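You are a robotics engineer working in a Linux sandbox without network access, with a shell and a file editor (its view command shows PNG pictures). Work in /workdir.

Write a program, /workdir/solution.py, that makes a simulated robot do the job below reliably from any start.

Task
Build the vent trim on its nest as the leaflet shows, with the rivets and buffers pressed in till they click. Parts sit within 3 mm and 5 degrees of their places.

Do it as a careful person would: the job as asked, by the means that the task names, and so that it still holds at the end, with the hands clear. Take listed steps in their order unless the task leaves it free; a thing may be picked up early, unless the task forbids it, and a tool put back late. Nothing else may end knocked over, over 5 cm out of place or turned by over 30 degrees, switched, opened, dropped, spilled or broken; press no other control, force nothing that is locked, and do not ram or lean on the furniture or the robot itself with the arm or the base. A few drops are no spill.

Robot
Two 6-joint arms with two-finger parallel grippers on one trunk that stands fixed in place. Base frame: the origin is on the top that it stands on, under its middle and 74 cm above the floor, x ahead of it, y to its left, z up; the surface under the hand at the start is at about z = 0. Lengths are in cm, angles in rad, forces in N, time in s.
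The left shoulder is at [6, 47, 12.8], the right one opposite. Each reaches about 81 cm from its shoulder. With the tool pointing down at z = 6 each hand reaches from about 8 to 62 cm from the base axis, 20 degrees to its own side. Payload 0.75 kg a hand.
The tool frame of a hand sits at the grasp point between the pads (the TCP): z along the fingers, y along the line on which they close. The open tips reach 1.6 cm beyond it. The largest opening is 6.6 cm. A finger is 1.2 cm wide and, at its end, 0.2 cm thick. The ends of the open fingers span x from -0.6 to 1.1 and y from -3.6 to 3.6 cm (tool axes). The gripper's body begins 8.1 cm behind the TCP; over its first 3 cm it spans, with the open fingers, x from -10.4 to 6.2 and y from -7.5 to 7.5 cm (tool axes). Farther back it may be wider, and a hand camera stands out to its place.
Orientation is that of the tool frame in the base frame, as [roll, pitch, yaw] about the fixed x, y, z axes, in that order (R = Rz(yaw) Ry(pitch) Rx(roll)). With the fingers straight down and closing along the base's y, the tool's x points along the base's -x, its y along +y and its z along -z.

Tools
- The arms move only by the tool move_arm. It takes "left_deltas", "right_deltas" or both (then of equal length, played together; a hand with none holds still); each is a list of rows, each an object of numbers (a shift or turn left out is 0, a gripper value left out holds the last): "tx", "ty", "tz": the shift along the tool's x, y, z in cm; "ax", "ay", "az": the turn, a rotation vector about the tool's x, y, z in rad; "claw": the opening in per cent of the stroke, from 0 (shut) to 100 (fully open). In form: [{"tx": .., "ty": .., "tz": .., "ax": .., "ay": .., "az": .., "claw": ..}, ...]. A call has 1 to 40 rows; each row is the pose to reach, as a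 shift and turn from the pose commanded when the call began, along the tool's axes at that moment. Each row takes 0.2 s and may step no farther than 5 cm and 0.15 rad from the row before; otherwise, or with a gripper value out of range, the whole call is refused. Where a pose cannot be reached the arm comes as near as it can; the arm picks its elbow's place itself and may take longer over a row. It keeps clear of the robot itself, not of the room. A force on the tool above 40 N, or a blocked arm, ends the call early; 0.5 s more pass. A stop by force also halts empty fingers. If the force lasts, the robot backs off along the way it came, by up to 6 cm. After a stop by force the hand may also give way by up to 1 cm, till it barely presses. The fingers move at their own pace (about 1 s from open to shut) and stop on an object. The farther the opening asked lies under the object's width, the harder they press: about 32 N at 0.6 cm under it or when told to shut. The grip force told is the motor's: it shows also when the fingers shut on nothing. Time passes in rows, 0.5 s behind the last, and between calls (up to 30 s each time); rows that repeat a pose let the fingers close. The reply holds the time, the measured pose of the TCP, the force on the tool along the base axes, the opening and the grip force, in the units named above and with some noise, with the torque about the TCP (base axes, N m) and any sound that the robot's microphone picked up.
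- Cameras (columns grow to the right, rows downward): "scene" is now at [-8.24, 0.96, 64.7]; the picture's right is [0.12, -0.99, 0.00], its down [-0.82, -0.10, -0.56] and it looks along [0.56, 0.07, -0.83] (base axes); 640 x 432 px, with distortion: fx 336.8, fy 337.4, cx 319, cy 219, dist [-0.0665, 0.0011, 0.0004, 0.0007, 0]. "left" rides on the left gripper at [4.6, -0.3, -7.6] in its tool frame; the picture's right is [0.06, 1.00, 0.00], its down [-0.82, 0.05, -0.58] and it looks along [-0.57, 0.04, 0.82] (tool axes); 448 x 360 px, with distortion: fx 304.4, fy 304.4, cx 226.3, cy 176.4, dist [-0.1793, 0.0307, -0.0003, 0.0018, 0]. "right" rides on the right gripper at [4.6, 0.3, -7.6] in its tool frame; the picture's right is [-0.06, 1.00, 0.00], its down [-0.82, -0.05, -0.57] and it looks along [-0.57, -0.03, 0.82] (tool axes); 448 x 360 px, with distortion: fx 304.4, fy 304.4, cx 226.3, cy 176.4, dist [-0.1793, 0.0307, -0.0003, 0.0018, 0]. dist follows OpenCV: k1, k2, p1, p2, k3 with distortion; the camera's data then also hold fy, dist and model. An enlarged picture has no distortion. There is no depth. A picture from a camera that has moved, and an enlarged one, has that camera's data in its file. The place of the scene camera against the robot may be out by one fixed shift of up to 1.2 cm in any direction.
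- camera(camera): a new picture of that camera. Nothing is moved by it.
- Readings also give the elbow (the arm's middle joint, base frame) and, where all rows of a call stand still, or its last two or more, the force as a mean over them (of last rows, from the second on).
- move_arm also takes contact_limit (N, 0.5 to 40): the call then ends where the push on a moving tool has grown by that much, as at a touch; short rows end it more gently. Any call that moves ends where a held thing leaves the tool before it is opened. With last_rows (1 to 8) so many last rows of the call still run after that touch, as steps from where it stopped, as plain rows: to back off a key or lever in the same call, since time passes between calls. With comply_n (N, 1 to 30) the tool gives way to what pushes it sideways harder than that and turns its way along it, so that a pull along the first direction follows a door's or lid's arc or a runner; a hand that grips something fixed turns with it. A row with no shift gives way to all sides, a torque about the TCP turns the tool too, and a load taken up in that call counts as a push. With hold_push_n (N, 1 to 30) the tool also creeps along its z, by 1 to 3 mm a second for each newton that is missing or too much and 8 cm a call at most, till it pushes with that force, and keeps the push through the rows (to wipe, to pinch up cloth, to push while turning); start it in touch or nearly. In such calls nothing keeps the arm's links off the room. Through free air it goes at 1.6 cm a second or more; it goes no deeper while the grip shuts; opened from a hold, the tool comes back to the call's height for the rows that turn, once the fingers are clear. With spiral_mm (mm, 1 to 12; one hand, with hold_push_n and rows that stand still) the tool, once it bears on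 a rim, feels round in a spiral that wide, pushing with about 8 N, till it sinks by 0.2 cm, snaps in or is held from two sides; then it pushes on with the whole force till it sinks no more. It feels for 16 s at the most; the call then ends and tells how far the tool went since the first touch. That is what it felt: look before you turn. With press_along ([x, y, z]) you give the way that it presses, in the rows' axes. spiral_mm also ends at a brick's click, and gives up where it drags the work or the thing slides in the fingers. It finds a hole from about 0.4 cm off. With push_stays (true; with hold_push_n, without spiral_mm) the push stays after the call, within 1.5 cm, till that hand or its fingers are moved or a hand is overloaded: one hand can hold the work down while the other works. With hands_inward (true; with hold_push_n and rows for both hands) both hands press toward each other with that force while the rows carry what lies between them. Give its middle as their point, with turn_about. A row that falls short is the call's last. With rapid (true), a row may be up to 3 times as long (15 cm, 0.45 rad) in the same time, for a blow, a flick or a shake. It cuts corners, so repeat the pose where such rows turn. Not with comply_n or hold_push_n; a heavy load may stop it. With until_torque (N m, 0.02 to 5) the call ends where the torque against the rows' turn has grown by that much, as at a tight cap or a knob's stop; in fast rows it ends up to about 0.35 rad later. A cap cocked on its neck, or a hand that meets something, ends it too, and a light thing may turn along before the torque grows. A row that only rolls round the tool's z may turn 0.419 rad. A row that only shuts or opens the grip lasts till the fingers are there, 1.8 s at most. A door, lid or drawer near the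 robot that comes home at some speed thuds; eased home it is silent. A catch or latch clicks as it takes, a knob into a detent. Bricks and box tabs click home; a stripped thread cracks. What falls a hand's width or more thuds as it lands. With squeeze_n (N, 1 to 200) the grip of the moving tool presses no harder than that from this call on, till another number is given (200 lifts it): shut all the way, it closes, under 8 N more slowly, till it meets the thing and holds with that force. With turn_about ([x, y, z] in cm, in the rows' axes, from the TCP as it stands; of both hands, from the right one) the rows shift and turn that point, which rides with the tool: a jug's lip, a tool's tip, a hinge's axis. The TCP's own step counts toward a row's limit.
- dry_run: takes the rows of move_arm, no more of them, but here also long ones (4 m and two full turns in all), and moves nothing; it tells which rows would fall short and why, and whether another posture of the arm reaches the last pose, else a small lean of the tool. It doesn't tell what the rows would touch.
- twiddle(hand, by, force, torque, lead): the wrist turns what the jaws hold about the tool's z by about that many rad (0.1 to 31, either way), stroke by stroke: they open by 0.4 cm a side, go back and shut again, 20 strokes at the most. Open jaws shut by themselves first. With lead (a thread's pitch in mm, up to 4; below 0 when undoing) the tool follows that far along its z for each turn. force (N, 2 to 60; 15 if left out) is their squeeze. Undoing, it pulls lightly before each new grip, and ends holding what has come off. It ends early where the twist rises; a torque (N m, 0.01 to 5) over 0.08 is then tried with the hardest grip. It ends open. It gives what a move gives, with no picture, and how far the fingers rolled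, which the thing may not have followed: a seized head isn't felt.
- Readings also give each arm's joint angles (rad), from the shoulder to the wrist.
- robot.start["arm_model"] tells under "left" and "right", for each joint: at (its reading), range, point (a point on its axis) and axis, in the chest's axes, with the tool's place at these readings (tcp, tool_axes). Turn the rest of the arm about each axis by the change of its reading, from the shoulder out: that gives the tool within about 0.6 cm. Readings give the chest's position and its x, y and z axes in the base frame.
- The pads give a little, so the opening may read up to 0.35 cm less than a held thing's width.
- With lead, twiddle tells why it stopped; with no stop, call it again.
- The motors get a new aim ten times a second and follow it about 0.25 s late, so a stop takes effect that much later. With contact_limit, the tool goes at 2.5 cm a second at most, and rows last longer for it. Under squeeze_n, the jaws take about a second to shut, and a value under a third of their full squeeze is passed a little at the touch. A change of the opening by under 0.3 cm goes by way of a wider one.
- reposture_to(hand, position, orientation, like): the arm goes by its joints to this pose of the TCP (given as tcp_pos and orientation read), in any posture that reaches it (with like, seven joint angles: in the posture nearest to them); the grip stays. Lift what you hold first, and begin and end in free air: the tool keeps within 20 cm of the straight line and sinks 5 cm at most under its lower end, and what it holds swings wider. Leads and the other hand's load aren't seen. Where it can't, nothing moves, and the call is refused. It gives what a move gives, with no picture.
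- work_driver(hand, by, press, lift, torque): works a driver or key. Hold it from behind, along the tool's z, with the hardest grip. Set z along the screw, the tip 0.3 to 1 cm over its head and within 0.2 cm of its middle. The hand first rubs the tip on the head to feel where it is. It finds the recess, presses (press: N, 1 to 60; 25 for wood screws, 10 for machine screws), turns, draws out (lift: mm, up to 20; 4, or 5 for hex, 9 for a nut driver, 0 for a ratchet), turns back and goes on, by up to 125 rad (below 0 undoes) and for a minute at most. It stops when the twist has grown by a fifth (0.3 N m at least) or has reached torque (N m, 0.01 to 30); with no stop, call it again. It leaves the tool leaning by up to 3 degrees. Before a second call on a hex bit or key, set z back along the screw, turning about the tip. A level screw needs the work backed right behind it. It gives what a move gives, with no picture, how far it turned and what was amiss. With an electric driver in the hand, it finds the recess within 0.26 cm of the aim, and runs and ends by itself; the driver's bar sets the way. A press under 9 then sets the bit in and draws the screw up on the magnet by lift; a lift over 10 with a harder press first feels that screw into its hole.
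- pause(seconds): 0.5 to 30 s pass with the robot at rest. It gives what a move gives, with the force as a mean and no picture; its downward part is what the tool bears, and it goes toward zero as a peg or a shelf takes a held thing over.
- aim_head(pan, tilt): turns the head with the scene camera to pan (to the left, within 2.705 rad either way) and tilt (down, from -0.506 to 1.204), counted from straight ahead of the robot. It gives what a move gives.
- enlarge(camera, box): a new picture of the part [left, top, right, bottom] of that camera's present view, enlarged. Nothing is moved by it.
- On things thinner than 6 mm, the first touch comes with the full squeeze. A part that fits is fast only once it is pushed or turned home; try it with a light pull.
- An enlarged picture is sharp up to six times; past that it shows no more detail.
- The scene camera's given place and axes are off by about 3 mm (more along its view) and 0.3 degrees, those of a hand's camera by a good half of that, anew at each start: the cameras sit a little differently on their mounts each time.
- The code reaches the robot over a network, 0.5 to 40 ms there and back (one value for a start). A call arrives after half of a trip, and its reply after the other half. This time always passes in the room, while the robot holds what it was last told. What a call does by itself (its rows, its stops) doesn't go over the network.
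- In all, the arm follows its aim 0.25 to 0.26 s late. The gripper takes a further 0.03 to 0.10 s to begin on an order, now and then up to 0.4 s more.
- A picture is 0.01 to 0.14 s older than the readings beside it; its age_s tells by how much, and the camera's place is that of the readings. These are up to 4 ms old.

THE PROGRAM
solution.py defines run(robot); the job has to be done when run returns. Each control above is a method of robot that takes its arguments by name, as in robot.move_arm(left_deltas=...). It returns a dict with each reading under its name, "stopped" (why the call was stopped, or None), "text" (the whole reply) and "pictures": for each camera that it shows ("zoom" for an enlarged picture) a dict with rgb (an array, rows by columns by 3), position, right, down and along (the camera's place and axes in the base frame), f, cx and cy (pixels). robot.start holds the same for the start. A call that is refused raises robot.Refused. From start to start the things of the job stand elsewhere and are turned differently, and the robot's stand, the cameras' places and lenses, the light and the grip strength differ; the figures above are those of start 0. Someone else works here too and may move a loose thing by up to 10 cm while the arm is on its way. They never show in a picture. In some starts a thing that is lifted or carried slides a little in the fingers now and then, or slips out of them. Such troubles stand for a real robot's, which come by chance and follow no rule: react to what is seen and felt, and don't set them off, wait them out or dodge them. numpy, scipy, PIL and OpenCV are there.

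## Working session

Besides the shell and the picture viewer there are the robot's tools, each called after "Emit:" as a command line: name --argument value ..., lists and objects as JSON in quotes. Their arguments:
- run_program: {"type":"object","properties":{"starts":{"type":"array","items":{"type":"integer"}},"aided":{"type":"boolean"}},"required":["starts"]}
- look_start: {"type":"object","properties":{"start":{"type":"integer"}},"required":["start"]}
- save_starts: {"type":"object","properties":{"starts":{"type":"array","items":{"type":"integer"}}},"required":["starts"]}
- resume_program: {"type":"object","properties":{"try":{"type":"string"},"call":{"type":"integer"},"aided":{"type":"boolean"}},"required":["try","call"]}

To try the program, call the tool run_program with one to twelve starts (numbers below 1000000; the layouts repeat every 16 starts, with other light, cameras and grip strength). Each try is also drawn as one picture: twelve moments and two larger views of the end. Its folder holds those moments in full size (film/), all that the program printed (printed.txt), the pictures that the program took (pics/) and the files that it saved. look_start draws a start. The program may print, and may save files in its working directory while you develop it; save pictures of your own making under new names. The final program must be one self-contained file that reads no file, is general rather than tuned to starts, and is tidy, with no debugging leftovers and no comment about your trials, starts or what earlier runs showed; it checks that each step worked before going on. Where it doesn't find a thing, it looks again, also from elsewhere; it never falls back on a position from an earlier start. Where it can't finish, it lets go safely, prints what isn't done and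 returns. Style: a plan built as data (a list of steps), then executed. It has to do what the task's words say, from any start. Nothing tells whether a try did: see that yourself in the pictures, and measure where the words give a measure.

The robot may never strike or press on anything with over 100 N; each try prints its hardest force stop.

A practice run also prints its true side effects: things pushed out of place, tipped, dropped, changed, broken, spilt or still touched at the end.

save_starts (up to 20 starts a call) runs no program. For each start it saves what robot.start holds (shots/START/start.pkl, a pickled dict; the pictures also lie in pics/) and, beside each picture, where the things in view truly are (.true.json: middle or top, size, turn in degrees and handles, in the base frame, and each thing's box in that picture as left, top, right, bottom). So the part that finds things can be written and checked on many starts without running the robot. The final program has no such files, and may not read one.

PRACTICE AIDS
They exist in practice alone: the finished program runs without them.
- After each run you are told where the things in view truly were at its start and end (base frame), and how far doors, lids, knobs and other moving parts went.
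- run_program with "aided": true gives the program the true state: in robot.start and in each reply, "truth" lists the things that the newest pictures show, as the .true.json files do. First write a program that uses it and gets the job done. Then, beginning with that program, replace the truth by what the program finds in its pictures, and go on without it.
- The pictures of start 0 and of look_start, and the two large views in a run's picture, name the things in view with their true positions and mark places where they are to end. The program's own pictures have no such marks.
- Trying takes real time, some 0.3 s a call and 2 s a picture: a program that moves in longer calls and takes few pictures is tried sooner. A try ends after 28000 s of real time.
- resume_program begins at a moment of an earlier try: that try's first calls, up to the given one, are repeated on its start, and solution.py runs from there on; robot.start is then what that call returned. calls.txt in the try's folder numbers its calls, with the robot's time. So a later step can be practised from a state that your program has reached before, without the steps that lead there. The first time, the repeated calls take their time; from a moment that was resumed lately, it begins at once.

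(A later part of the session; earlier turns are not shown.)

```bash
cd /workdir/runs; for s in 80 81; do echo "=== $s"; grep -E 'INJECT|MAKE_OUT|ADOPT|TROUBLE|STEP FAILED|== plan' 022_start$s/out.txt | cut -c1-170 | head -80; done
```

```text
=== 80
[2 0/7]   ADOPT nest ['s'] 0.85 [35.93  1.31 -0.  ] tilt 0.0 yaw -89.5 
[8 13/23]   ADOPT leaflet ['s'] 0.76 [53.3   0.08  0.01] tilt 0.0 yaw -79.0 
[10 13/30]   ADOPT rivet holder ['s'] 0.96 [ 41.43 -28.61  -0.  ] tilt 0.0 yaw 90.5 | err [-0.57  0.39 -0.02] tilt 0
[12 13/41]   ADOPT carrier ['s'] 0.87 [25.17 42.2  -0.  ] tilt 0.0 yaw 85.8 | err [-1.13  0.2  -0.  ] tilt 0
[14 13/52]   ADOPT rim ['s'] 0.81 [54.62 39.9  -0.  ] tilt 0.0 yaw 116.9 | err [-1.08  0.5  -0.07] tilt 0
[24 13/73]   ADOPT long vane ['s'] 0.82 [ 14.87 -24.06  -0.  ] tilt 0.0 yaw 123.0 | err [-0.53  0.24 -0.06] tilt 0
[26 13/95]   ADOPT long vane ['s'] 0.78 [ 56.63 -31.6   -0.  ] tilt 0.0 yaw 144.5 | err [-0.47  0.5  -0.06] tilt 0
[27 13/110]   ADOPT short vane ['s'] 0.86 [ 34.32 -36.54  -0.  ] tilt 0.0 yaw 5.2 | err [-0.48  0.36 -0.06] tilt 0
[28 13/124]   ADOPT closing bar ['s'] 0.88 [15.8  15.21 -0.  ] tilt 0.0 yaw 92.2 | err [-0.9   0.21 -0.07] tilt 0
[29 13/141]   ADOPT short vane ['s'] 0.69 [13.28 -6.1  -0.  ] tilt 0.0 yaw 113.9 | err [-0.72  0.2  -0.06] tilt 0
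[86 150/273]   ADOPT buffer ['s'] 0.86 [ 20.01 -37.27   1.1 ] tilt 0.0 yaw 0.1 | err [-0.49  0.23 -0.05] tilt 0
[87 150/288]   ADOPT buffer ['s'] 0.86 [ 31.87 -28.6    1.1 ] tilt 0.0 yaw 15.1 | err [-0.53  0.3  -0.05] tilt 0
[87 150/293]   ADOPT rivet ['s'] 0.63 [ 30.87 -23.69   0.68] tilt 77.4 yaw -46.9 | err [-0.6   0.31  0.03] tilt 77
[89 150/311]   ADOPT rivet ['s'] 0.82 [ 26.75 -31.47   0.68] tilt 77.4 yaw -138.6 | err [-0.54  0.28  0.03] tilt 77
[90 150/325]   ADOPT rivet ['s'] 0.65 [ 44.91 -16.24   0.68] tilt 77.4 yaw -47.0 | err [-0.75  0.46  0.03] tilt 77
[91 150/339]   ADOPT rivet ['s'] 0.74 [22.34  1.63  0.66] tilt 85.3 yaw 2.2 | err [-0.86  0.3   0.1 ] tilt 77
[92 150/355]   ADOPT rivet ['s'] 0.66 [ 33.11 -18.29   0.68] tilt 77.4 yaw 145.2 | err [-0.63  0.33  0.03] tilt 77
[93 150/371]   ADOPT rivet ['s'] 0.75 [ 23.82 -17.68   0.68] tilt 77.4 yaw 90.6 | err [-0.67  0.24  0.03] tilt 77
[97 186/390]   ADOPT buffer ['r', 's'] 0.87 [ 20.01 -37.27   1.1 ] tilt 0.0 yaw 12.5 | err [-0.49  0.23 -0.05] tilt 0
[97 186/390]   MAKE_OUT buffer [ 20.02 -37.27   0.  ] 2.0 found
[101 192/405]   ADOPT buffer ['r', 's'] 0.87 [ 31.87 -28.59   1.1 ] tilt 0.1 yaw 16.5 | err [-0.53  0.31 -0.05] tilt 0
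[101 192/405]   MAKE_OUT buffer [ 31.88 -28.6    0.  ] 2.0 found
[105 198/419]   ADOPT rivet ['r', 's'] 0.85 [ 26.77 -31.49   0.68] tilt 77.3 yaw -139.8 | err [-0.51  0.25  0.02] tilt 77
[105 198/419]   MAKE_OUT rivet [ 26.75 -31.47   0.  ] 2.0 found
[109 204/458]   ADOPT rivet ['r', 's'] 0.74 [ 44.91 -16.27   0.71] tilt 74.7 yaw -48.6 | err [-0.74  0.44  0.02] tilt 77
[109 204/458]   MAKE_OUT rivet [ 44.92 -16.26   0.  ] 2.0 found
[113 221/476]   ADOPT rivet ['r', 's'] 0.72 [ 30.91 -23.73   0.68] tilt 77.4 yaw -44.8 | err [-0.58  0.25  0.03] tilt 77
[113 221/476]   MAKE_OUT rivet [ 30.86 -23.71   0.  ] 2.0 found
[117 226/495]   ADOPT rivet ['r', 's'] 0.72 [ 33.07 -18.29   0.69] tilt 77.4 yaw 144.7 | err [-0.67  0.31  0.03] tilt 77
[117 226/495]   MAKE_OUT rivet [ 33.11 -18.3    0.  ] 2.0 found
[121 233/505]   ADOPT rivet ['r', 's'] 0.80 [ 23.81 -17.7    0.68] tilt 77.3 yaw 91.6 | err [-0.67  0.22  0.03] tilt 77
[121 233/505]   MAKE_OUT rivet [ 23.81 -17.7    0.  ] 2.0 found
[125 239/516]   ADOPT rivet ['r', 's'] 0.71 [22.31  1.58  0.68] tilt 77.4 yaw 2.4 | err [-0.87  0.25  0.03] tilt 77
[125 239/516]   MAKE_OUT rivet [22.34  1.61  0.  ] 2.0 found
[125 239/517] == plan carrier cost 0.7 left w 2.3 lean -5 at [25.25 42.31  0.  ] tilt 0.0 yaw 85.8 
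[141 267/537] INJECT carrier 0.57
[143 273/541] TROUBLE injected drop
[148 278/560]   MAKE_OUT carrier [34.81 17.05  1.2 ] 4.0 NOTHING
[152 292/584]   ADOPT carrier ['l', 's'] 0.58 [32.7  23.59  0.61] tilt 4.2 yaw -18.5 | err [-0.9   0.35 -0.09] tilt 4
[152 292/584]   MAKE_OUT carrier [34.81 17.05  1.2 ] 9.0 found
[152 292/584] == plan carrier cost 0.8 left w 2.3 lean -6 at [32.7  23.59  0.61] tilt 4.2 yaw -18.5 
[165 319/604] INJECT carrier 0.64
[167 322/606] TROUBLE injected drop
[174 333/644]   ADOPT carrier ['r', 's'] 0.69 [36.18  7.23  2.29] tilt 6.8 yaw -70.9 | err [-0.79  0.35 -0.01] tilt 7
[174 333/645]   MAKE_OUT carrier [36.53  1.47  1.2 ] 4.0 found
[174 333/645] == plan carrier cost 0.6 left w 2.3 lean -2 at [36.18  7.23  2.29] tilt 6.8 yaw -70.9 
[209 384/695] == plan long vane cost 0.7 right w 1.4 lean 10 at [ 14.91 -24.09  -0.  ] tilt 0.0 yaw 123.0 
[223 405/710] INJECT long vane 0.44
[225 409/712] TROUBLE injected drop
[230 414/745]   ADOPT long vane ['r', 's'] 0.71 [ 23.47 -12.9    0.73] tilt 7.8 yaw -175.5 | err [-0.64  0.2   0.07] tilt 8
[230 414/745]   MAKE_OUT long vane [26.97 -7.93  1.2 ] 4.0 found
[230 414/746] == plan long vane cost 0.6 right w 1.4 lean -2 at [ 23.47 -12.9    0.73] tilt 7.8 yaw -175.5 
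[243 443/762] INJECT long vane 0.24
[245 445/763] TROUBLE injected drop
[250 451/792]   ADOPT long vane ['r', 's'] 0.73 [23.73 -9.14  0.77] tilt 85.2 yaw -170.3 | err [-0.7   0.23  0.13] tilt 90
[250 451/792]   MAKE_OUT long vane [28.77 -5.66  1.2 ] 4.0 found
[250 451/792] == plan long vane cost 0.7 right w 1.4 lean 10 at [ 56.67 -31.64  -0.  ] tilt 0.0 yaw 144.5 
[282 516/873] == plan long vane cost 3.8 right w 1.5 lean -0 at [23.73 -9.14  0.77] tilt 85.2 yaw -170.3 VIA [ 20.34 -12.19   0.91] tilt 38.0 yaw 150.0
[303 548/898] TROUBLE the long vane is not where it should be
[307 554/925]   ADOPT long vane ['r', 's'] 0.78 [ 19.57 -11.85   0.63] tilt 85.4 yaw 147.9 | err [-0.66  0.25 -0.01] tilt 90
[307 554/925]   MAKE_OUT long vane [ 20.38 -12.18   0.  ] 4.0 found
[307 554/934] == plan long vane cost 3.9 right w 1.5 lean 5 at [ 19.57 -11.85   0.63] tilt 85.4 yaw 147.9 VIA [ 20.34 -12.19   0.91] tilt 38.0 yaw 150.0
[328 593/959] TROUBLE the long vane is not where it should be
[332 599/989]   ADOPT long vane ['r', 's'] 0.78 [ 19.62 -11.82   0.61] tilt 85.5 yaw 148.1 | err [-0.6   0.27 -0.03] tilt 90
[332 599/989]   MAKE_OUT long vane [ 20.36 -12.34   0.  ] 4.0 found
[332 599/997] == plan long vane cost 3.9 right w 1.5 lean 5 at [ 19.62 -11.82   0.61] tilt 85.5 yaw 148.1 VIA [ 20.34 -12.19   0.91] tilt 38.0 yaw 150.0
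[353 638/1021] TROUBLE the long vane is not where it should be
[357 644/1046]   ADOPT long vane ['r', 's'] 0.77 [ 19.57 -11.79   0.64] tilt 85.5 yaw 150.0 | err [-0.67  0.18 -0.01] tilt 90
[357 644/1046]   MAKE_OUT long vane [ 20.44 -12.23   0.  ] 4.0 found
[357 644/1052] == plan long vane cost 3.9 right w 1.5 lean 5 at [ 19.57 -11.79   0.64] tilt 85.5 yaw 150.0 VIA [ 20.34 -12.19   0.91] tilt 38.0 yaw 150.0
[380 687/1081] TROUBLE the long vane is not where it should be
[384 693/1116]   ADOPT long vane ['r', 's'] 0.77 [ 19.84 -11.93   0.61] tilt 85.2 yaw 150.2 | err [-0.6   0.23 -0.03] tilt 90
[384 693/1116]   MAKE_OUT long vane [ 19.48 -11.98   0.  ] 4.0 found
[384 693/1130] == plan long vane cost 3.9 right w 1.5 lean 5 at [ 19.84 -11.93   0.61] tilt 85.2 yaw 150.2 VIA [ 20.34 -12.19   0.91] tilt 38.0 yaw 150.0
[405 734/1158] TROUBLE the long vane is not where it should be
[409 740/1186]   ADOPT long vane ['r', 's'] 0.78 [ 19.64 -11.89   0.62] tilt 85.5 yaw 149.0 | err [-0.59  0.19 -0.02] tilt 90
[409 740/1186]   MAKE_OUT long vane [ 20.49 -12.24   0.  ] 4.0 found
[409 740/1192] == plan long vane cost 3.9 right w 1.5 lean 5 at [ 19.64 -11.89   0.62] tilt 85.5 yaw 149.0 VIA [ 20.34 -12.19   0.91] tilt 38.0 yaw 150.0
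[431 782/1227] TROUBLE the long vane is not where it should be
[435 788/1270]   ADOPT long vane ['r', 's'] 0.82 [ 19.74 -11.99   0.59] tilt 86.0 yaw 151.9 | err [-0.61  0.16 -0.06] tilt 90
=== 81
[2 0/9]   ADOPT nest ['s'] 0.85 [36.74  1.34 -0.  ] tilt 0.0 yaw -90.2 
[8 14/24]   ADOPT leaflet ['s'] 0.78 [57.3  -7.18  0.01] tilt 0.0 yaw -96.1 
[10 14/34]   ADOPT rivet holder ['s'] 0.92 [ 46.16 -24.92  -0.  ] tilt 0.0 yaw 73.8 | err [-0.14  0.38 -0.02] tilt 0
[12 14/48]   ADOPT carrier ['s'] 0.83 [25.64 36.94 -0.  ] tilt 0.0 yaw 111.4 | err [ 0.14  0.34 -0.  ] tilt 0
[14 14/55]   ADOPT rim ['s'] 0.70 [50.71 28.07 -0.  ] tilt 0.0 yaw -107.9 | err [ 0.01  0.27 -0.07] tilt 0
[25 14/90]   ADOPT short vane ['s'] 0.86 [11.97 -2.32 -0.  ] tilt 0.0 yaw 171.3 | err [-0.03  0.48 -0.06] tilt 0
[26 14/107]   ADOPT long vane ['s'] 0.74 [ 51.97 -42.26  -0.  ] tilt 0.0 yaw 83.3 | err [-0.13  0.34 -0.06] tilt 0
[27 14/121]   ADOPT closing bar ['s'] 0.79 [16.91 10.85 -0.  ] tilt 0.0 yaw 126.7 | err [ 0.01  0.45 -0.07] tilt 0
[28 14/137]   ADOPT long vane ['s'] 0.77 [ 11.5  -23.12  -0.05] tilt 1.4 yaw 101.4 | err [-0.08  0.47 -0.11] tilt 0
[29 14/149]   ADOPT short vane ['s'] 0.77 [  7.29 -30.02  -0.  ] tilt 0.0 yaw 104.9 | err [-0.11  0.48 -0.06] tilt 0
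[87 148/275]   ADOPT rivet ['s'] 0.79 [ 31.25 -32.57   0.68] tilt 77.4 yaw 38.8 | err [-0.18  0.41  0.03] tilt 77
[88 148/285]   ADOPT rivet ['s'] 0.79 [ 22.64 -11.04   0.68] tilt 77.4 yaw 108.0 | err [-0.05  0.41  0.03] tilt 77
[89 148/296]   ADOPT buffer ['s'] 0.82 [ 37.3  -40.15   1.1 ] tilt 0.0 yaw 0.4 | err [-0.1   0.35 -0.05] tilt 0
[90 148/310]   ADOPT rivet ['s'] 0.74 [ 32.15 -23.98   0.68] tilt 77.4 yaw 103.5 | err [-0.09  0.36  0.03] tilt 77
[91 148/324]   ADOPT buffer ['s'] 0.81 [ 31.27 -37.87   1.1 ] tilt 0.0 yaw 0.2 | err [-0.13  0.43 -0.05] tilt 0
[92 148/341]   ADOPT rivet ['s'] 0.74 [ 25.15 -20.16   0.68] tilt 77.4 yaw -170.8 | err [-0.08  0.45  0.03] tilt 77
[93 148/355]   ADOPT rivet ['s'] 0.72 [50.94  9.02  0.68] tilt 77.4 yaw 111.6 | err [-0.    0.28  0.03] tilt 77
[95 148/375]   ADOPT rivet ['s'] 0.81 [ 42.52 -20.6    0.68] tilt 77.4 yaw 86.4 | err [-0.12  0.42  0.03] tilt 77
[99 184/393]   ADOPT buffer ['r', 's'] 0.85 [ 37.3  -40.11   1.1 ] tilt 0.0 yaw 15.0 | err [-0.1   0.39 -0.05] tilt 0
[99 184/393]   MAKE_OUT buffer [ 37.28 -40.14   0.  ] 2.0 found
[103 191/408]   ADOPT buffer ['r', 's'] 0.89 [ 31.25 -37.86   1.1 ] tilt 0.0 yaw 0.5 | err [-0.15  0.44 -0.05] tilt 0
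[103 191/409]   MAKE_OUT buffer [ 31.26 -37.84   0.  ] 2.0 found
[107 197/420]   ADOPT rivet ['r', 's'] 0.81 [ 31.25 -32.54   0.68] tilt 77.4 yaw 40.7 | err [-0.17  0.42  0.02] tilt 77
[107 197/420]   MAKE_OUT rivet [ 31.23 -32.54   0.  ] 2.0 found
[111 202/433]   ADOPT rivet ['r', 's'] 0.79 [ 42.55 -20.6    0.68] tilt 77.4 yaw 87.5 | err [-0.08  0.42  0.03] tilt 77
[111 202/433]   MAKE_OUT rivet [ 42.53 -20.58   0.  ] 2.0 found
[115 209/449]   ADOPT rivet ['r', 's'] 0.80 [ 32.15 -23.96   0.68] tilt 77.3 yaw 105.8 | err [-0.06  0.38  0.03] tilt 77
[115 209/449]   MAKE_OUT rivet [ 32.16 -23.95   0.  ] 2.0 found
[121 222/464]   ADOPT rivet ['l', 's'] 0.76 [50.92  9.04  0.68] tilt 77.4 yaw 113.3 | err [-0.01  0.31  0.03] tilt 77
[121 222/464]   MAKE_OUT rivet [50.95  9.04  0.  ] 2.0 found
[127 233/481]   ADOPT rivet ['r', 's'] 0.79 [ 25.16 -20.16   0.68] tilt 77.3 yaw -171.6 | err [-0.06  0.44  0.02] tilt 77
[127 233/481]   MAKE_OUT rivet [ 25.16 -20.14   0.  ] 2.0 found
[131 238/494]   ADOPT rivet ['r', 's'] 0.78 [ 22.59 -11.03   0.69] tilt 77.4 yaw 109.9 | err [-0.08  0.43  0.03] tilt 77
[131 238/494]   MAKE_OUT rivet [ 22.63 -11.03   0.  ] 2.0 found
[131 238/494] == plan carrier cost 0.7 left w 2.3 lean -5 at [25.66 37.05  0.  ] tilt 0.0 yaw 111.4 
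[168 293/562] == plan long vane cost 0.7 right w 1.4 lean 11 at [ 11.52 -23.11   0.02] tilt 1.3 yaw 101.5 
[183 317/580] INJECT long vane 0.93
[185 324/585] TROUBLE injected drop
[190 329/611]   ADOPT long vane ['r', 's'] 0.58 [35.89  4.3   2.96] tilt 178.6 yaw 57.8 | err [ 0.    0.42 -0.08] tilt 180
[190 329/611]   MAKE_OUT long vane [36.    3.38  1.2 ] 4.0 found
[190 329/643] == plan long vane cost 3.8 left w 1.4 lean 6 at [35.89  4.3   2.96] tilt 178.6 yaw 57.8 VIA [36.   20.51  1.8 ] tilt 128.0 yaw -90.0
[205 376/667] INJECT long vane 0.76
[207 383/671] TROUBLE injected drop
[212 389/691]   ADOPT long vane ['l', 's'] 0.72 [36.92 19.31  0.72] tilt 91.1 yaw 56.1 | err [0.13 0.43 0.01] tilt 90
[212 389/691]   MAKE_OUT long vane [36.13 19.85  0.  ] 4.0 found
[212 389/691] == plan long vane cost 0.7 right w 1.4 lean 10 at [ 52.04 -42.27   0.  ] tilt 0.0 yaw 83.4 
[244 445/751] == plan long vane cost 3.9 left w 1.5 lean 0 at [36.91 19.31  0.73] tilt 91.1 yaw 56.1 VIA [36.19 24.34  0.91] tilt 38.0 yaw -120.0
[258 470/767] INJECT long vane 0.67
[260 476/770] TROUBLE injected drop
[265 480/798]   ADOPT long vane ['l', 's'] 0.68 [30.39 22.19  0.72] tilt 87.6 yaw 6.0 | err [0.03 0.37 0.05] tilt 90
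[265 480/798]   MAKE_OUT long vane [37.01 23.65  0.  ] 4.0 found
[265 480/804] == plan long vane cost 3.9 left w 1.5 lean 5 at [30.39 22.19  0.72] tilt 87.6 yaw 6.0 VIA [32.19 24.34  0.91] tilt 38.0 yaw -120.0
[286 532/843] TROUBLE the long vane is not where it should be
[290 538/866]   ADOPT long vane ['l', 's'] 0.75 [31.83 23.68  0.75] tilt 90.1 yaw -121.1 | err [0.05 0.45 0.05] tilt 90
[290 538/866]   MAKE_OUT long vane [32.1  24.35  0.  ] 4.0 found
[290 538/876] == plan long vane cost 3.8 left w 1.5 lean -0 at [31.83 23.68  0.75] tilt 90.1 yaw -121.1 VIA [32.19 24.34  0.91] tilt 38.0 yaw -120.0
[311 580/903] TROUBLE the long vane is not where it should be
[315 586/931]   ADOPT long vane ['l', 's'] 0.74 [31.85 23.79  0.78] tilt 89.2 yaw -120.3 | err [0.08 0.45 0.09] tilt 90
[315 586/931]   MAKE_OUT long vane [31.48 23.12  0.  ] 4.0 found
[315 586/937] == plan long vane cost 3.8 left w 1.5 lean 0 at [31.85 23.79  0.78] tilt 89.2 yaw -120.3 VIA [32.19 24.34  0.91] tilt 38.0 yaw -120.0
[336 625/964] TROUBLE the long vane is not where it should be
[340 631/991]   ADOPT long vane ['l', 's'] 0.76 [31.63 23.6   0.81] tilt 88.4 yaw -124.3 | err [0.01 0.49 0.13] tilt 90
[340 631/991]   MAKE_OUT long vane [31.26 23.57  0.  ] 4.0 found
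[340 631/997] == plan long vane cost 3.8 left w 1.5 lean 0 at [31.63 23.6   0.81] tilt 88.4 yaw -124.3 VIA [32.19 24.34  0.91] tilt 38.0 yaw -120.0
[362 672/1023] TROUBLE the long vane is not where it should be
[366 678/1045]   ADOPT long vane ['l', 's'] 0.72 [31.93 23.96  0.78] tilt 88.4 yaw -124.7 | err [0.1  0.45 0.1 ] tilt 90
[366 678/1045]   MAKE_OUT long vane [31.64 24.08  0.  ] 4.0 found
[366 678/1050] == plan long vane cost 3.8 left w 1.5 lean -0 at [31.93 23.96  0.78] tilt 88.4 yaw -124.7 VIA [32.19 24.34  0.91] tilt 38.0 yaw -120.0
[387 718/1079] TROUBLE the long vane is not where it should be
[391 724/1112]   ADOPT long vane ['l', 's'] 0.75 [31.98 23.84  0.79] tilt 88.9 yaw -122.8 | err [0.08 0.42 0.11] tilt 90
[391 724/1112]   MAKE_OUT long vane [31.71 23.81  0.  ] 4.0 found
[391 724/1125] == plan long vane cost 3.8 left w 1.5 lean 0 at [31.98 23.84  0.79] tilt 88.9 yaw -122.8 VIA [32.19 24.34  0.91] tilt 38.0 yaw -120.0
[414 767/1155] TROUBLE the long vane is not where it should be
[418 773/1182]   ADOPT long vane ['l', 's'] 0.75 [32.08 24.06  0.81] tilt 89.5 yaw -119.2 | err [0.11 0.51 0.12] tilt 90
[418 773/1182]   MAKE_OUT long vane [31.73 23.32  0.  ] 4.0 found
[418 773/1189] == plan long vane cost 3.8 left w 1.5 lean 0 at [32.08 24.06  0.81] tilt 89.5 yaw -119.2 VIA [32.19 24.34  0.91] tilt 38.0 yaw -120.0
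[439 814/1224] TROUBLE the long vane is not where it should be
[439 814/1224] STEP FAILED long vane in a middle pocket
[439 814/1225] == plan short vane cost 0.5 left w 1.4 lean -5 at [12.07 -2.18 -0.  ] tilt 0.0 yaw 171.3 
[452 834/1246] INJECT short vane 0.42
```

```bash
cd /workdir/dev/src; cat a_base.py b_shapes.py c_parts.py
```

```text
"""Builds the vent trim on its nest.

Parts are found and followed by fitting their outlines to the pictures. One Kalman filter
holds their poses together with the errors of the arms and cameras, so every picture also
calibrates the robot. Lengths are in cm, angles in rad and forces in N; a pose is a 4x4 matrix.
"""
from collections import namedtuple
from contextlib import suppress
from functools import cached_property, lru_cache, partial
from itertools import product

import cv2
import numpy as np
from scipy import fft, ndimage
from scipy.linalg import block_diag
from scipy.spatial import ConvexHull, cKDTree
from scipy.spatial.distance import cdist

# ------------------------------------------------------------------ poses

X, Y, Z = range(3)
UP = np.array([0.0, 0.0, 1.0])


def shift(x=0.0, y=0.0, z=0.0):
    pose = np.tile(np.eye(4), np.broadcast(x, y, z).shape + (1, 1))
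    pose[..., X, 3], pose[..., Y, 3], pose[..., Z, 3] = x, y, z
    return pose


def turn(axis, angle):
    pose = np.tile(np.eye(4), np.shape(angle) + (1, 1))
    i, j = (axis + 1) % 3, (axis + 2) % 3
    pose[..., i, i] = pose[..., j, j] = np.cos(angle)
    pose[..., j, i], pose[..., i, j] = np.sin(angle), -np.sin(angle)
    return pose


def from_twist(twist):
    """The pose for a shift and a rotation vector, given as six numbers."""
    pose = np.eye(4)
    pose[:3, :3], pose[:3, 3] = cv2.Rodrigues(np.array(twist[3:], float))[0], twist[:3]
    return pose


def to_twist(pose):
    return np.concatenate([pose[:3, 3], cv2.Rodrigues(pose[:3, :3].copy())[0].ravel()])


def between(a, b):
    """Pose b as seen from pose a."""
    return np.linalg.inv(a) @ b


def apply(pose, points):
    return np.atleast_2d(points) @ np.swapaxes(pose[..., :3, :3], -1, -2) + pose[..., None, :3, 3]


def length(vectors):
    return np.linalg.norm(vectors, axis=-1)


def unit(vectors):
    return vectors / (length(vectors)[..., None] + 1e-12)


def tilt_of(pose):
    return np.arccos(np.clip(pose[..., Z, Z], -1, 1))


def heading(vector):
    return np.arctan2(vector[..., Y], vector[..., X])


# ------------------------------------------------------------------ arm kinematics

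SHOULDER = {"left": np.array([6.0, 47.0, 12.8]), "right": np.array([6.0, -47.0, 12.8])}
UPPER_ARM, ELBOW_OFFSET, FOREARM, HAND = 30.0, 5.955, 30.0, 19.98
JOINT_AXES = (Z, Y, Y, Z, Y, Z)
JOINT_LOW = np.array([-2.6, -1.5, 0.45, -2.6, 0.25, -2.95])
JOINT_HIGH = np.array([2.6, 1.19, 3.0, 2.6, 2.13, 2.95])


def joint_frames(side, joints):
    """The frames of the six joints; the last one is the tool's."""
    links = (SHOULDER[side], 0, (ELBOW_OFFSET, 0, UPPER_ARM), (0, 0, FOREARM), 0, (0, 0, HAND))
    frames = [np.eye(4)]
    for i, (axis, link) in enumerate(zip(JOINT_AXES, links)):
        step = turn(axis, joints[..., i])
        step[..., :3, 3] = link
        frames.append(frames[-1] @ step)
    return frames[1:]


def tool_pose(side, joints):
    return joint_frames(side, joints)[-1]


def tool_jacobian(side, joints, point=None):
    """Shift of a point on the tool and turn of the tool for each joint, in base axes."""
    frames = joint_frames(side, joints)
    point = frames[-1][:3, 3] if point is None else point
    axes = np.array([frame[:3, axis] for frame, axis in zip(frames, JOINT_AXES)])
    return np.c_[np.cross(axes, point - np.array(frames)[:, :3, 3]), axes].T


def joints_for(side, pose):
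    """Elbow-up joint angles for tool poses; NaN where they are out of reach."""
    wrist = pose[..., :3, 3] - HAND * pose[..., :3, Z] - SHOULDER[side]
    out, up, span = length(wrist[..., :2]), wrist[..., Z], length(wrist)
    upper = np.hypot(UPPER_ARM, ELBOW_OFFSET)
    cosine = (upper ** 2 + span ** 2 - FOREARM ** 2) / (2 * upper * span)
    lean = np.arctan2(out, up) - np.arccos(np.where(np.abs(cosine) <= 1, cosine, np.nan))
    forearm = np.arctan2(out - upper * np.sin(lean), up - upper * np.cos(lean))
    waist, shoulder = heading(wrist), lean - np.arctan2(ELBOW_OFFSET, UPPER_ARM)
    rest = np.swapaxes(turn(Z, waist) @ turn(Y, forearm), -1, -2) @ pose
    return np.stack([waist, shoulder, forearm - shoulder, heading(rest[..., Z]), tilt_of(rest),
                     np.arctan2(rest[..., Z, Y], -rest[..., Z, X])], -1)


def joint_margin(joints):
    return np.nan_to_num(np.minimum(joints - JOINT_LOW, JOINT_HIGH - joints).min(-1), nan=-1.0)
# ------------------------------------------------------------------ shapes

EDGE_STEP = 0.07


def edge_samples(start, end, face_a, face_b):
    """Rows of (point, tangent, normal of one face, normal of the other) along an edge."""
    start, end = np.array(start, float), np.array(end, float)
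    count = max(1, round(length(end - start) / EDGE_STEP))
    rows = np.tile([start, unit(end - start), face_a, face_b], (count, 1, 1))
    rows[:, 0] += (end - start) * ((np.arange(count) + 0.5) / count)[:, None]
    return rows


def sides_of(polygon, height):
    corners = np.c_[np.array(polygon), np.full(len(polygon), height)]
    return zip(corners, np.roll(corners, -1, 0))


class Shape:
    """A solid, known by its edges and by a test for points inside it."""
    softness = 1.0                                  # how far its edges stray in a picture, against sharp ones

    def __init__(self, edges):
        self.edges = np.concatenate(edges)
        self.low, self.high = self.edges[:, 0].min(0), self.edges[:, 0].max(0)
        self.corners = np.array(list(product(*zip(self.low, self.high))))

    def inside(self, points):
        raise NotImplementedError

    @cached_property
    def cloud(self):
        """Points on the solid's edges and just under its surface."""
        axes = [np.linspace(low + 0.04, high - 0.04, int((high - low) / 0.25) + 2)
                for low, high in zip(self.low, self.high)]
        points = np.stack(np.meshgrid(*axes), -1)
        solid = self.inside(points)
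        return np.r_[points[solid & ~ndimage.binary_erosion(solid)], self.edges[::5, 0]]

    @cached_property
    def sparse_cloud(self):
        return self.cloud[np.unique(np.rint(self.cloud / 1.5), axis=0, return_index=True)[1]]

    def hides(self, points, eye):
        """Which of the points lie behind the solid, seen from the eye."""
        ray = eye - points + 1e-9
        limits = (np.array([self.low, self.high])[:, None] - points) / ray
        enter, leave = limits.min(0).max(1).clip(0, 1), limits.max(0).min(1).clip(0, 1)
        hidden = leave > enter
        steps = np.linspace(enter[hidden], leave[hidden], 24)[..., None]
        hidden[hidden] = self.inside(points[hidden] + steps * ray[hidden]).any(0)
        return hidden

    def outline(self, eye):
        """Points, tangents, outward normals and weights of the edges turned to the eye."""
        point, tangent, face_a, face_b = np.swapaxes(self.edges, 0, 1)
        ray = eye - point
        sees_a, sees_b = (ray * face_a).sum(1) > 0, (ray * face_b).sum(1) > 0
        flatness = (face_a * face_b).sum(1)
        rim = sees_a != sees_b
        weight = rim + (sees_a & sees_b) * np.select([flatness > 0.9999, flatness < 0.6], [1, 0.3])
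        outward = unit(np.cross(ray, tangent))
        outward *= np.sign((outward * (face_a + face_b)).sum(1))[:, None]
        outward = np.where(rim[:, None], outward, unit(face_a + face_b))
        return [column[weight > 0] for column in (point, tangent, outward, weight)]


class Turned(Shape):
    """A body of revolution about z; the profile lists (z, radius) from the bottom up."""
    softness = 1.4

    def __init__(self, profile):
        self.profile = np.array(profile, float)
        corners = np.array([(radius, 0, z) for z, radius in profile], float)
        faces = [-UP, *unit(np.cross([0, 1, 0], np.diff(corners, axis=0))), UP]
        sides = 48
        half = turn(Z, np.pi / sides)[:3, :3]
        edges = []
        for i, corner in enumerate(corners):
            count = round(2 * np.pi * corner[X] / EDGE_STEP)
            edges.append(self.around(np.array([[corner, (0, 1, 0), faces[i], faces[i + 1]]]), count))
            if i and corner[Z] > corners[i - 1, Z]:
                flank = edge_samples(corners[i - 1], corner, half @ faces[i], half.T @ faces[i])
                edges.append(self.around(flank, sides))
        super().__init__(edges)

    @staticmethod
    def around(rows, count):
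        return np.concatenate([rows @ turn(Z, 2 * np.pi * i / count)[:3, :3] for i in range(count)])

    def inside(self, points):
        return length(points[..., :2]) < np.interp(points[..., Z], *self.profile.T, left=0, right=0)


class Plate(Shape):
    """A flat-bottomed part. Each layer sets the height within a polygon; later ones prevail."""
    CELL = 0.025

    def __init__(self, layers, pins=(), sockets=(), shiny=False):
        corners = np.concatenate([polygon for polygon, _ in layers])
        self.origin, self.shiny = corners.min(0) - 0.5, shiny
        self.heights = np.zeros(self.cell(corners.max(0) + 0.5)[::-1], np.float32)
        for polygon, height in layers:
            cv2.fillPoly(self.heights, [self.cell(np.array(polygon))], height)
        edges = [edge_samples(*side, -UP, -UP) for polygon in sockets for side in sides_of(polygon, 0.0)]
        for polygon, _ in layers:
            for start, end in sides_of(polygon, 0.0):
                edges += self.wall_edges(start, end) + self.wall_edges(end, start)
        for (x, y), pin in pins:
            edges.append(pin.edges + np.outer([1, 0, 0, 0], [x, y, 0]))
            cv2.fillPoly(self.heights, [self.cell(disc(x, y, pin.high[X] / 2))], pin.high[Z])
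        super().__init__(edges)

    def wall_edges(self, start, end):
        normal = unit(np.cross(end - start, UP))
        top = edge_samples(start, end, normal, UP)
        inner, outer = (self.height(top[:, 0] + side * normal) for side in (-0.05, 0.05))
        foot = edge_samples(start, end, normal, -UP)[(inner > 0) & (outer == 0)]
        top[:, 0, Z] = inner
        return [top[inner > outer], foot]

    def outline(self, eye):
        """The sides of a shiny plate mirror the bench, so its top edges show better than its foot."""
        point, tangent, outward, weight = super().outline(eye)
        return point, tangent, outward, np.where(point[:, Z] > 0, 1, 0.3) if self.shiny else weight

    def cell(self, points):
        return np.rint((points[..., :2] - self.origin) / self.CELL).astype(np.int32)

    def height(self, points):
        cells = self.cell(points).clip(0, np.array(self.heights.shape[::-1]) - 1)
        return self.heights[cells[..., Y], cells[..., X]]

    def inside(self, points):
        return (points[..., Z] > 0) & (points[..., Z] < self.height(points))


class Blocks(Shape):
    """Convex solids, each given by its corners, with lines (start, end, normal) drawn on them."""

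    def __init__(self, *blocks, lines=(), softness=1.0):
        self.softness = softness
        hulls = [ConvexHull(corners) for corners in blocks]
        self.planes = [np.unique(hull.equations.round(5), axis=0) for hull in hulls]
        edges = [edge_samples(start, end, normal, normal) for start, end, normal in lines]
        for hull in hulls:
            normals = hull.equations[:, :3]
            for i, neighbours in enumerate(hull.neighbors):
                for j in neighbours[neighbours > i]:
                    if normals[i] @ normals[j] < 0.99:
                        ends = hull.points[np.intersect1d(hull.simplices[i], hull.simplices[j])]
                        rows = edge_samples(*ends, normals[i], normals[j])
                        edges.append(rows[~self.inside(rows[:, 0] + 0.003 * (normals[i] + normals[j]))])
        super().__init__(edges)

    def inside(self, points):
        columns = points.reshape(-1, 3).T
        within = [(planes[:, :3] @ columns < -planes[:, 3:]).all(0) for planes in self.planes]
        return np.any(within, 0).reshape(points.shape[:-1])


def box(x0, x1, y0, y1):
    return np.array([(x0, y0), (x1, y0), (x1, y1), (x0, y1)], float)


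def rounded_block(half_x, half_y, low, high, radius):
    core = np.array([half_x, half_y, (high - low) / 2]) - radius
    corner = core + radius * unit(np.array(list(product((0, 1), repeat=3))[1:]))
    return np.concatenate([corner * signs for signs in product((-1, 1), repeat=3)]) + UP * (low + high) / 2


def disc(x, y, radius):
    angles = np.arange(32) * np.pi / 16
    return np.c_[x + radius * np.cos(angles), y + radius * np.sin(angles)]


def mirrored(*points):
    """The points and, in reverse order, their mirror images in x."""
    return np.array([*points, *[(-x, y) for x, y in points[::-1]]], float)


def holes(centres, radius=0.31):
    return [(disc(x, y, radius), 0.0) for x, y in centres]
# ------------------------------------------------------------------ the parts

NEST_TOP, CARRIER_TOP, POCKET_FLOOR, COVER_TOP = 1.2, 1.17, 0.47, 1.07
PROUD = 0.5                                         # how far a stud stands out when it is let go
NEST_PINS = mirrored((12.7, 2.22))
EAR_HOLES = mirrored((12.7, 1.8))
TAB_HOLES = mirrored((6.0, 6.4))
RIM_HOLES = mirrored((10.3, 4.5), (4.0, -5.1))
BAR_HOLES = [(0.0, 4.0), (0.0, -4.0)]


def nest_shape():
    pin = Turned([(NEST_TOP, 0.4), (2.68, 0.4), (2.98, 0.22)])
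    return Plate([(box(-16.69, 16.69, -1.99, 0.38), 0.51), (box(-14.45, 14.45, -9.2, 9.2), NEST_TOP)],
                 pins=[(centre, pin) for centre in NEST_PINS], shiny=True)


def carrier_shape():
    pin = Turned([(CARRIER_TOP, 0.27), (1.55, 0.27), (1.8, 0.15)])
    layers = [(mirrored((11.48, 4.99), (11.48, -3.7), (5.0, -7.59)), CARRIER_TOP),
              (box(-13.98, 13.98, 0.61, 2.99), CARRIER_TOP)]
    layers += [(box(x - 1.19, x + 1.19, 4.5, 7.59), CARRIER_TOP) for x in (-6, 6)]
    layers += [(box(x - 0.76, x + 0.76, near, 4.06), POCKET_FLOOR)
               for x, near in mirrored((2, -6.66), (6, -5.66))]
    layers += [(mirrored((9.21, 2.71), (9.21, -2.4), (4.37, -5.31)), 0.0)]
    layers += holes(mirrored((10.3, 3.2), (4.0, 3.8), (4.0, -6.4))) + holes(TAB_HOLES) + holes(EAR_HOLES, 0.43)
    return Plate(layers, pins=[(centre, pin) for centre in mirrored((8.0, 3.8), (10.3, -1.2))])


def rim_shape():
    band = np.r_[mirrored((11.06, 5.86), (11.06, -2.12), (4.87, -5.86)),
                 mirrored((-9.54, 5.86), (-9.54, -1.27), (-4.46, -4.34))]
    return Plate([(band, COVER_TOP)] + holes(RIM_HOLES, 0.3))


def bar_shape():
    return Plate([(box(-0.76, 0.76, -9.16, 9.16), COVER_TOP)] + holes(BAR_HOLES, 0.3),
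                 sockets=[disc(0, y, 0.3) for y in (-8, 8)])


def vane_shape(half, rib):
    stripe = sides_of(box(-0.31, 0.31, 0.3 - rib, rib - 0.3), 1.48)
    return Blocks(rounded_block(0.7, half, 0, 0.58, 0.06), rounded_block(0.68, rib, 0.2, 1.42, 0.26),
                  lines=[(start, end, UP) for start, end in stripe])


def holder_shape():
    return Plate([(box(-9, 9, -4, 4), 1.57)] + holes(product((-6.75, -2.25, 2.25, 6.75), (-2.25, 2.25)), 0.3))


def rivet_shape():
    return Turned([(-2.1, 0.15), (-1.88, 0.28), (0, 0.28), (0, 0.7), (0.55, 0.7), (0.7, 0.55)])


def buffer_shape():
    return Turned([(-1.1, 0.15), (-0.88, 0.28), (0, 0.28), (0, 0.75), (0.9, 0.75), (1.2, 0.52)])


def leaflet_shape():
    """The leaning board on its stand, with the frames printed on it."""
    board = turn(X, np.radians(60))
    lines = [((-20, y, 0), (20, y, 0)) for y in (9.7, 18.5, 27.2)]
    lines += [((x, low, 0), (x, high, 0))
              for x, low, high in ((-10.1, 1, 27.2), (0, 9.7, 27.2), (5, 1, 9.7), (10.1, 9.7, 27.2))]
    return Blocks([(x, y, z) for x in (-21, 21) for y, z in ((0, 0), (15.1, 26.15), (16, 0))],
                  lines=[(*apply(board, line), board[:3, Z]) for line in lines], softness=1.8)


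# Cross-sections of a finger: z, its x range, and its y range counted from half the opening.
FINGER = np.array([(1.555, -0.2, 0.8, -0.01, 0.145), (-3.2, -1.97, 1.72, 0.48, 2.275),
                   (-4.7, -2.6, 2.6, 0.62, 2.7), (-6.3, -2.8, 2.7, 0.75, 2.7)])
TIP = shift(0.3, 0.0, 1.555)


@lru_cache(64)
def finger_shape(width, sections=4, grown=0.0):
    """Both fingers in the tool's frame."""
    rings = [[(x, width / 2 + y, z) for x, y in product((x0, x1), (y0, y1))]
             for z, x0, x1, y0, y1 in FINGER[:sections] + grown * np.array([1, -1, 1, -1, 1])]
    return Blocks(*[np.array(a + b) * [1, side, 1] for a, b in zip(rings, rings[1:]) for side in (-1, 1)])


@lru_cache(64)
def finger_balls(width):
    """Rows of (x, y, z, radius) that fill both fingers."""
    balls = []
    for z in (1.48, 1.25, 0.95, 0.55, 0.0, -0.7, -1.6, -2.8, -4.2, -5.6, -7.0):
        x0, x1, y0, y1 = (np.interp(-z, -FINGER[:, 0], column) for column in FINGER.T[1:])
        radius = (y1 - y0) / 2
        balls += [(x, side * (width + y0 + y1) / 2, z, 1.15 * radius)
                  for x in np.linspace(x0 + radius, x1 - radius, 4 if z > 0.5 else 3) for side in (-1, 1)]
    return np.array(balls)


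HAND_BALLS = np.array([(x, y, -9.6, 2.0) for x in (-1.9, 1.4) for y in (-6.1, -3, 0, 3, 6.1)]
                      + [(5.2, 0, -8.0, 1.7), (4.5, 0, -11.0, 2.2), (-5.5, 0, -11.0, 2.9)]
                      + [(-8.8, y, z, 2.4) for y in (-1, 1) for z in (-10.2, -12.5)]
                      + [(0, 0, z, 4.5) for z in (-13.5, -17.0, -20.0)])


def resting(shape, tilt):
    """The pose of a shape that is tipped about its y and lies on the level z = 0, about the origin."""
    points = apply(turn(Y, tilt), shape.edges[:, 0])
    return shift(-(points[:, X].min() + points[:, X].max()) / 2, 0, -points[:, Z].min()) @ turn(Y, tilt)


# Poses of the fingertips in the part's frame, and the pose in which the part is then laid on the bench.
Grip = namedtuple("Grip", "width poses laid")


class Kind:
    """A sort of thing. It is seated with its first grip; depth is how far it then goes in."""
    round = False

    def __init__(self, name, shape, count=1, symmetry=1, holds=(), width=0.0, depth=0.0, tint=None):
        self.name, self.shape, self.count, self.depth, self.tint = name, shape, count, depth, tint
        self.symmetries = turn(Z, np.arange(symmetry) * 2 * np.pi / symmetry)
        self.rests = self.usual = self.tipped(0)    # how it can lie on the bench, and how it is mostly found
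        self.unusual = []                           # how else it may lie after a fall
        poses = [shift(x, y, z + 0.5 * abs(np.sin(lean))) @ turn(Z, yaw + flip) @ turn(Y, np.pi + lean)
                 for x, y, z, yaw in holds for flip in (0, np.pi) for lean in np.radians(np.arange(-45, 36, 5))]
        self.grips = [Grip(width, np.array(poses), self.rests[0])]

    def tipped(self, *degrees):
        return [resting(self.shape, tilt) for tilt in np.radians(degrees)]


class Rod(Kind):
    """A vane or the bar. From its side or back it is laid down on an edge, so that it rolls a quarter turn."""

    def __init__(self, name, shape, count, height, width, depth, tint):
        top = shape.high[Z]
        super().__init__(name, shape, count, 2, [(0, 0, height, np.pi / 2)], width, depth, tint)
        self.rests, self.unusual = self.tipped(0, 90, -90, 180), self.tipped(90, 180)
        self.swatch = np.linspace((0, -2, top), (0, 2, top), 20)
        for roll, across in ((90, top), (180, width)):
            rolled = shift(z=top / 2) @ turn(Y, -np.radians(roll)) @ shift(z=-top / 2)
            self.grips.append(Grip(across, rolled @ self.grips[0].poses, shift(z=0.5) @ self.tipped(roll - 52)[0]))


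class Stud(Kind):
    """A rivet or buffer. It is held round its head or, just to move it, by its stem, its ends or its brim."""
    round = True

    def __init__(self, name, shape, count, rests, leans, head, tint):
        low, high = shape.low[Z], shape.high[Z]
        super().__init__(name, shape, count, 24, depth=-low - PROUD, tint=tint)
        self.rests, self.usual = self.tipped(*rests), self.tipped(*rests, *leans)
        self.unusual = self.tipped(*{0, 45, 125} - {*rests, *leans})
        self.swatch = shape.cloud[shape.cloud[:, Z] > 0]
        fan = turn(Y, np.radians(np.arange(0, 360, 4))) @ shift(z=0.25)
        endwise, level = turn(Y, np.pi / 2) @ turn(Z, [-np.pi / 2, np.pi / 2]), self.tipped(90)[0]
        self.grips = [Grip(2 * shape.high[X], shift(z=head) @ fan, level),
                      Grip(0.56, shift(z=-0.85) @ fan[fan[:, Z, Z] > -0.1], level),
                      Grip(high - low, shift(x=0.25, z=(low + high) / 2) @ endwise, level),
                      Grip(high, shift(x=-0.28, z=high / 2) @ endwise, level)]


NEST = Kind("nest", nest_shape())
LEAFLET = Kind("leaflet", leaflet_shape())
HOLDER = Kind("rivet holder", holder_shape())
CARRIER = Kind("carrier", carrier_shape(), holds=[(0, 3.85, 0.25, 0), (0, -6.45, 0.25, 0)], width=2.3, depth=1.8)
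RIM = Kind("rim", rim_shape(), holds=[(0, -5.1, 0.25, 0)], width=1.55, depth=0.65)
BAR = Rod("closing bar", bar_shape(), 1, height=0.25, width=1.55, depth=0.65, tint="plain")
LONG_VANE = Rod("long vane", vane_shape(5.3, 3.71), 2, height=0.4, width=1.4, depth=0.7, tint="plain")
SHORT_VANE = Rod("short vane", vane_shape(4.8, 3.01), 2, height=0.4, width=1.4, depth=0.7, tint="red")
RIVET = Stud("rivet", rivet_shape(), 6, rests=(77.4, 180), leans=(45,), head=0.28, tint="plain")
BUFFER = Stud("buffer", buffer_shape(), 2, rests=(90, 0, 180), leans=(), head=0.5, tint="yellow")
FIXTURES, FRAMES = (NEST, LEAFLET, HOLDER), (CARRIER, RIM)
RODS, STUDS = (BAR, LONG_VANE, SHORT_VANE), (BUFFER, RIVET)
```

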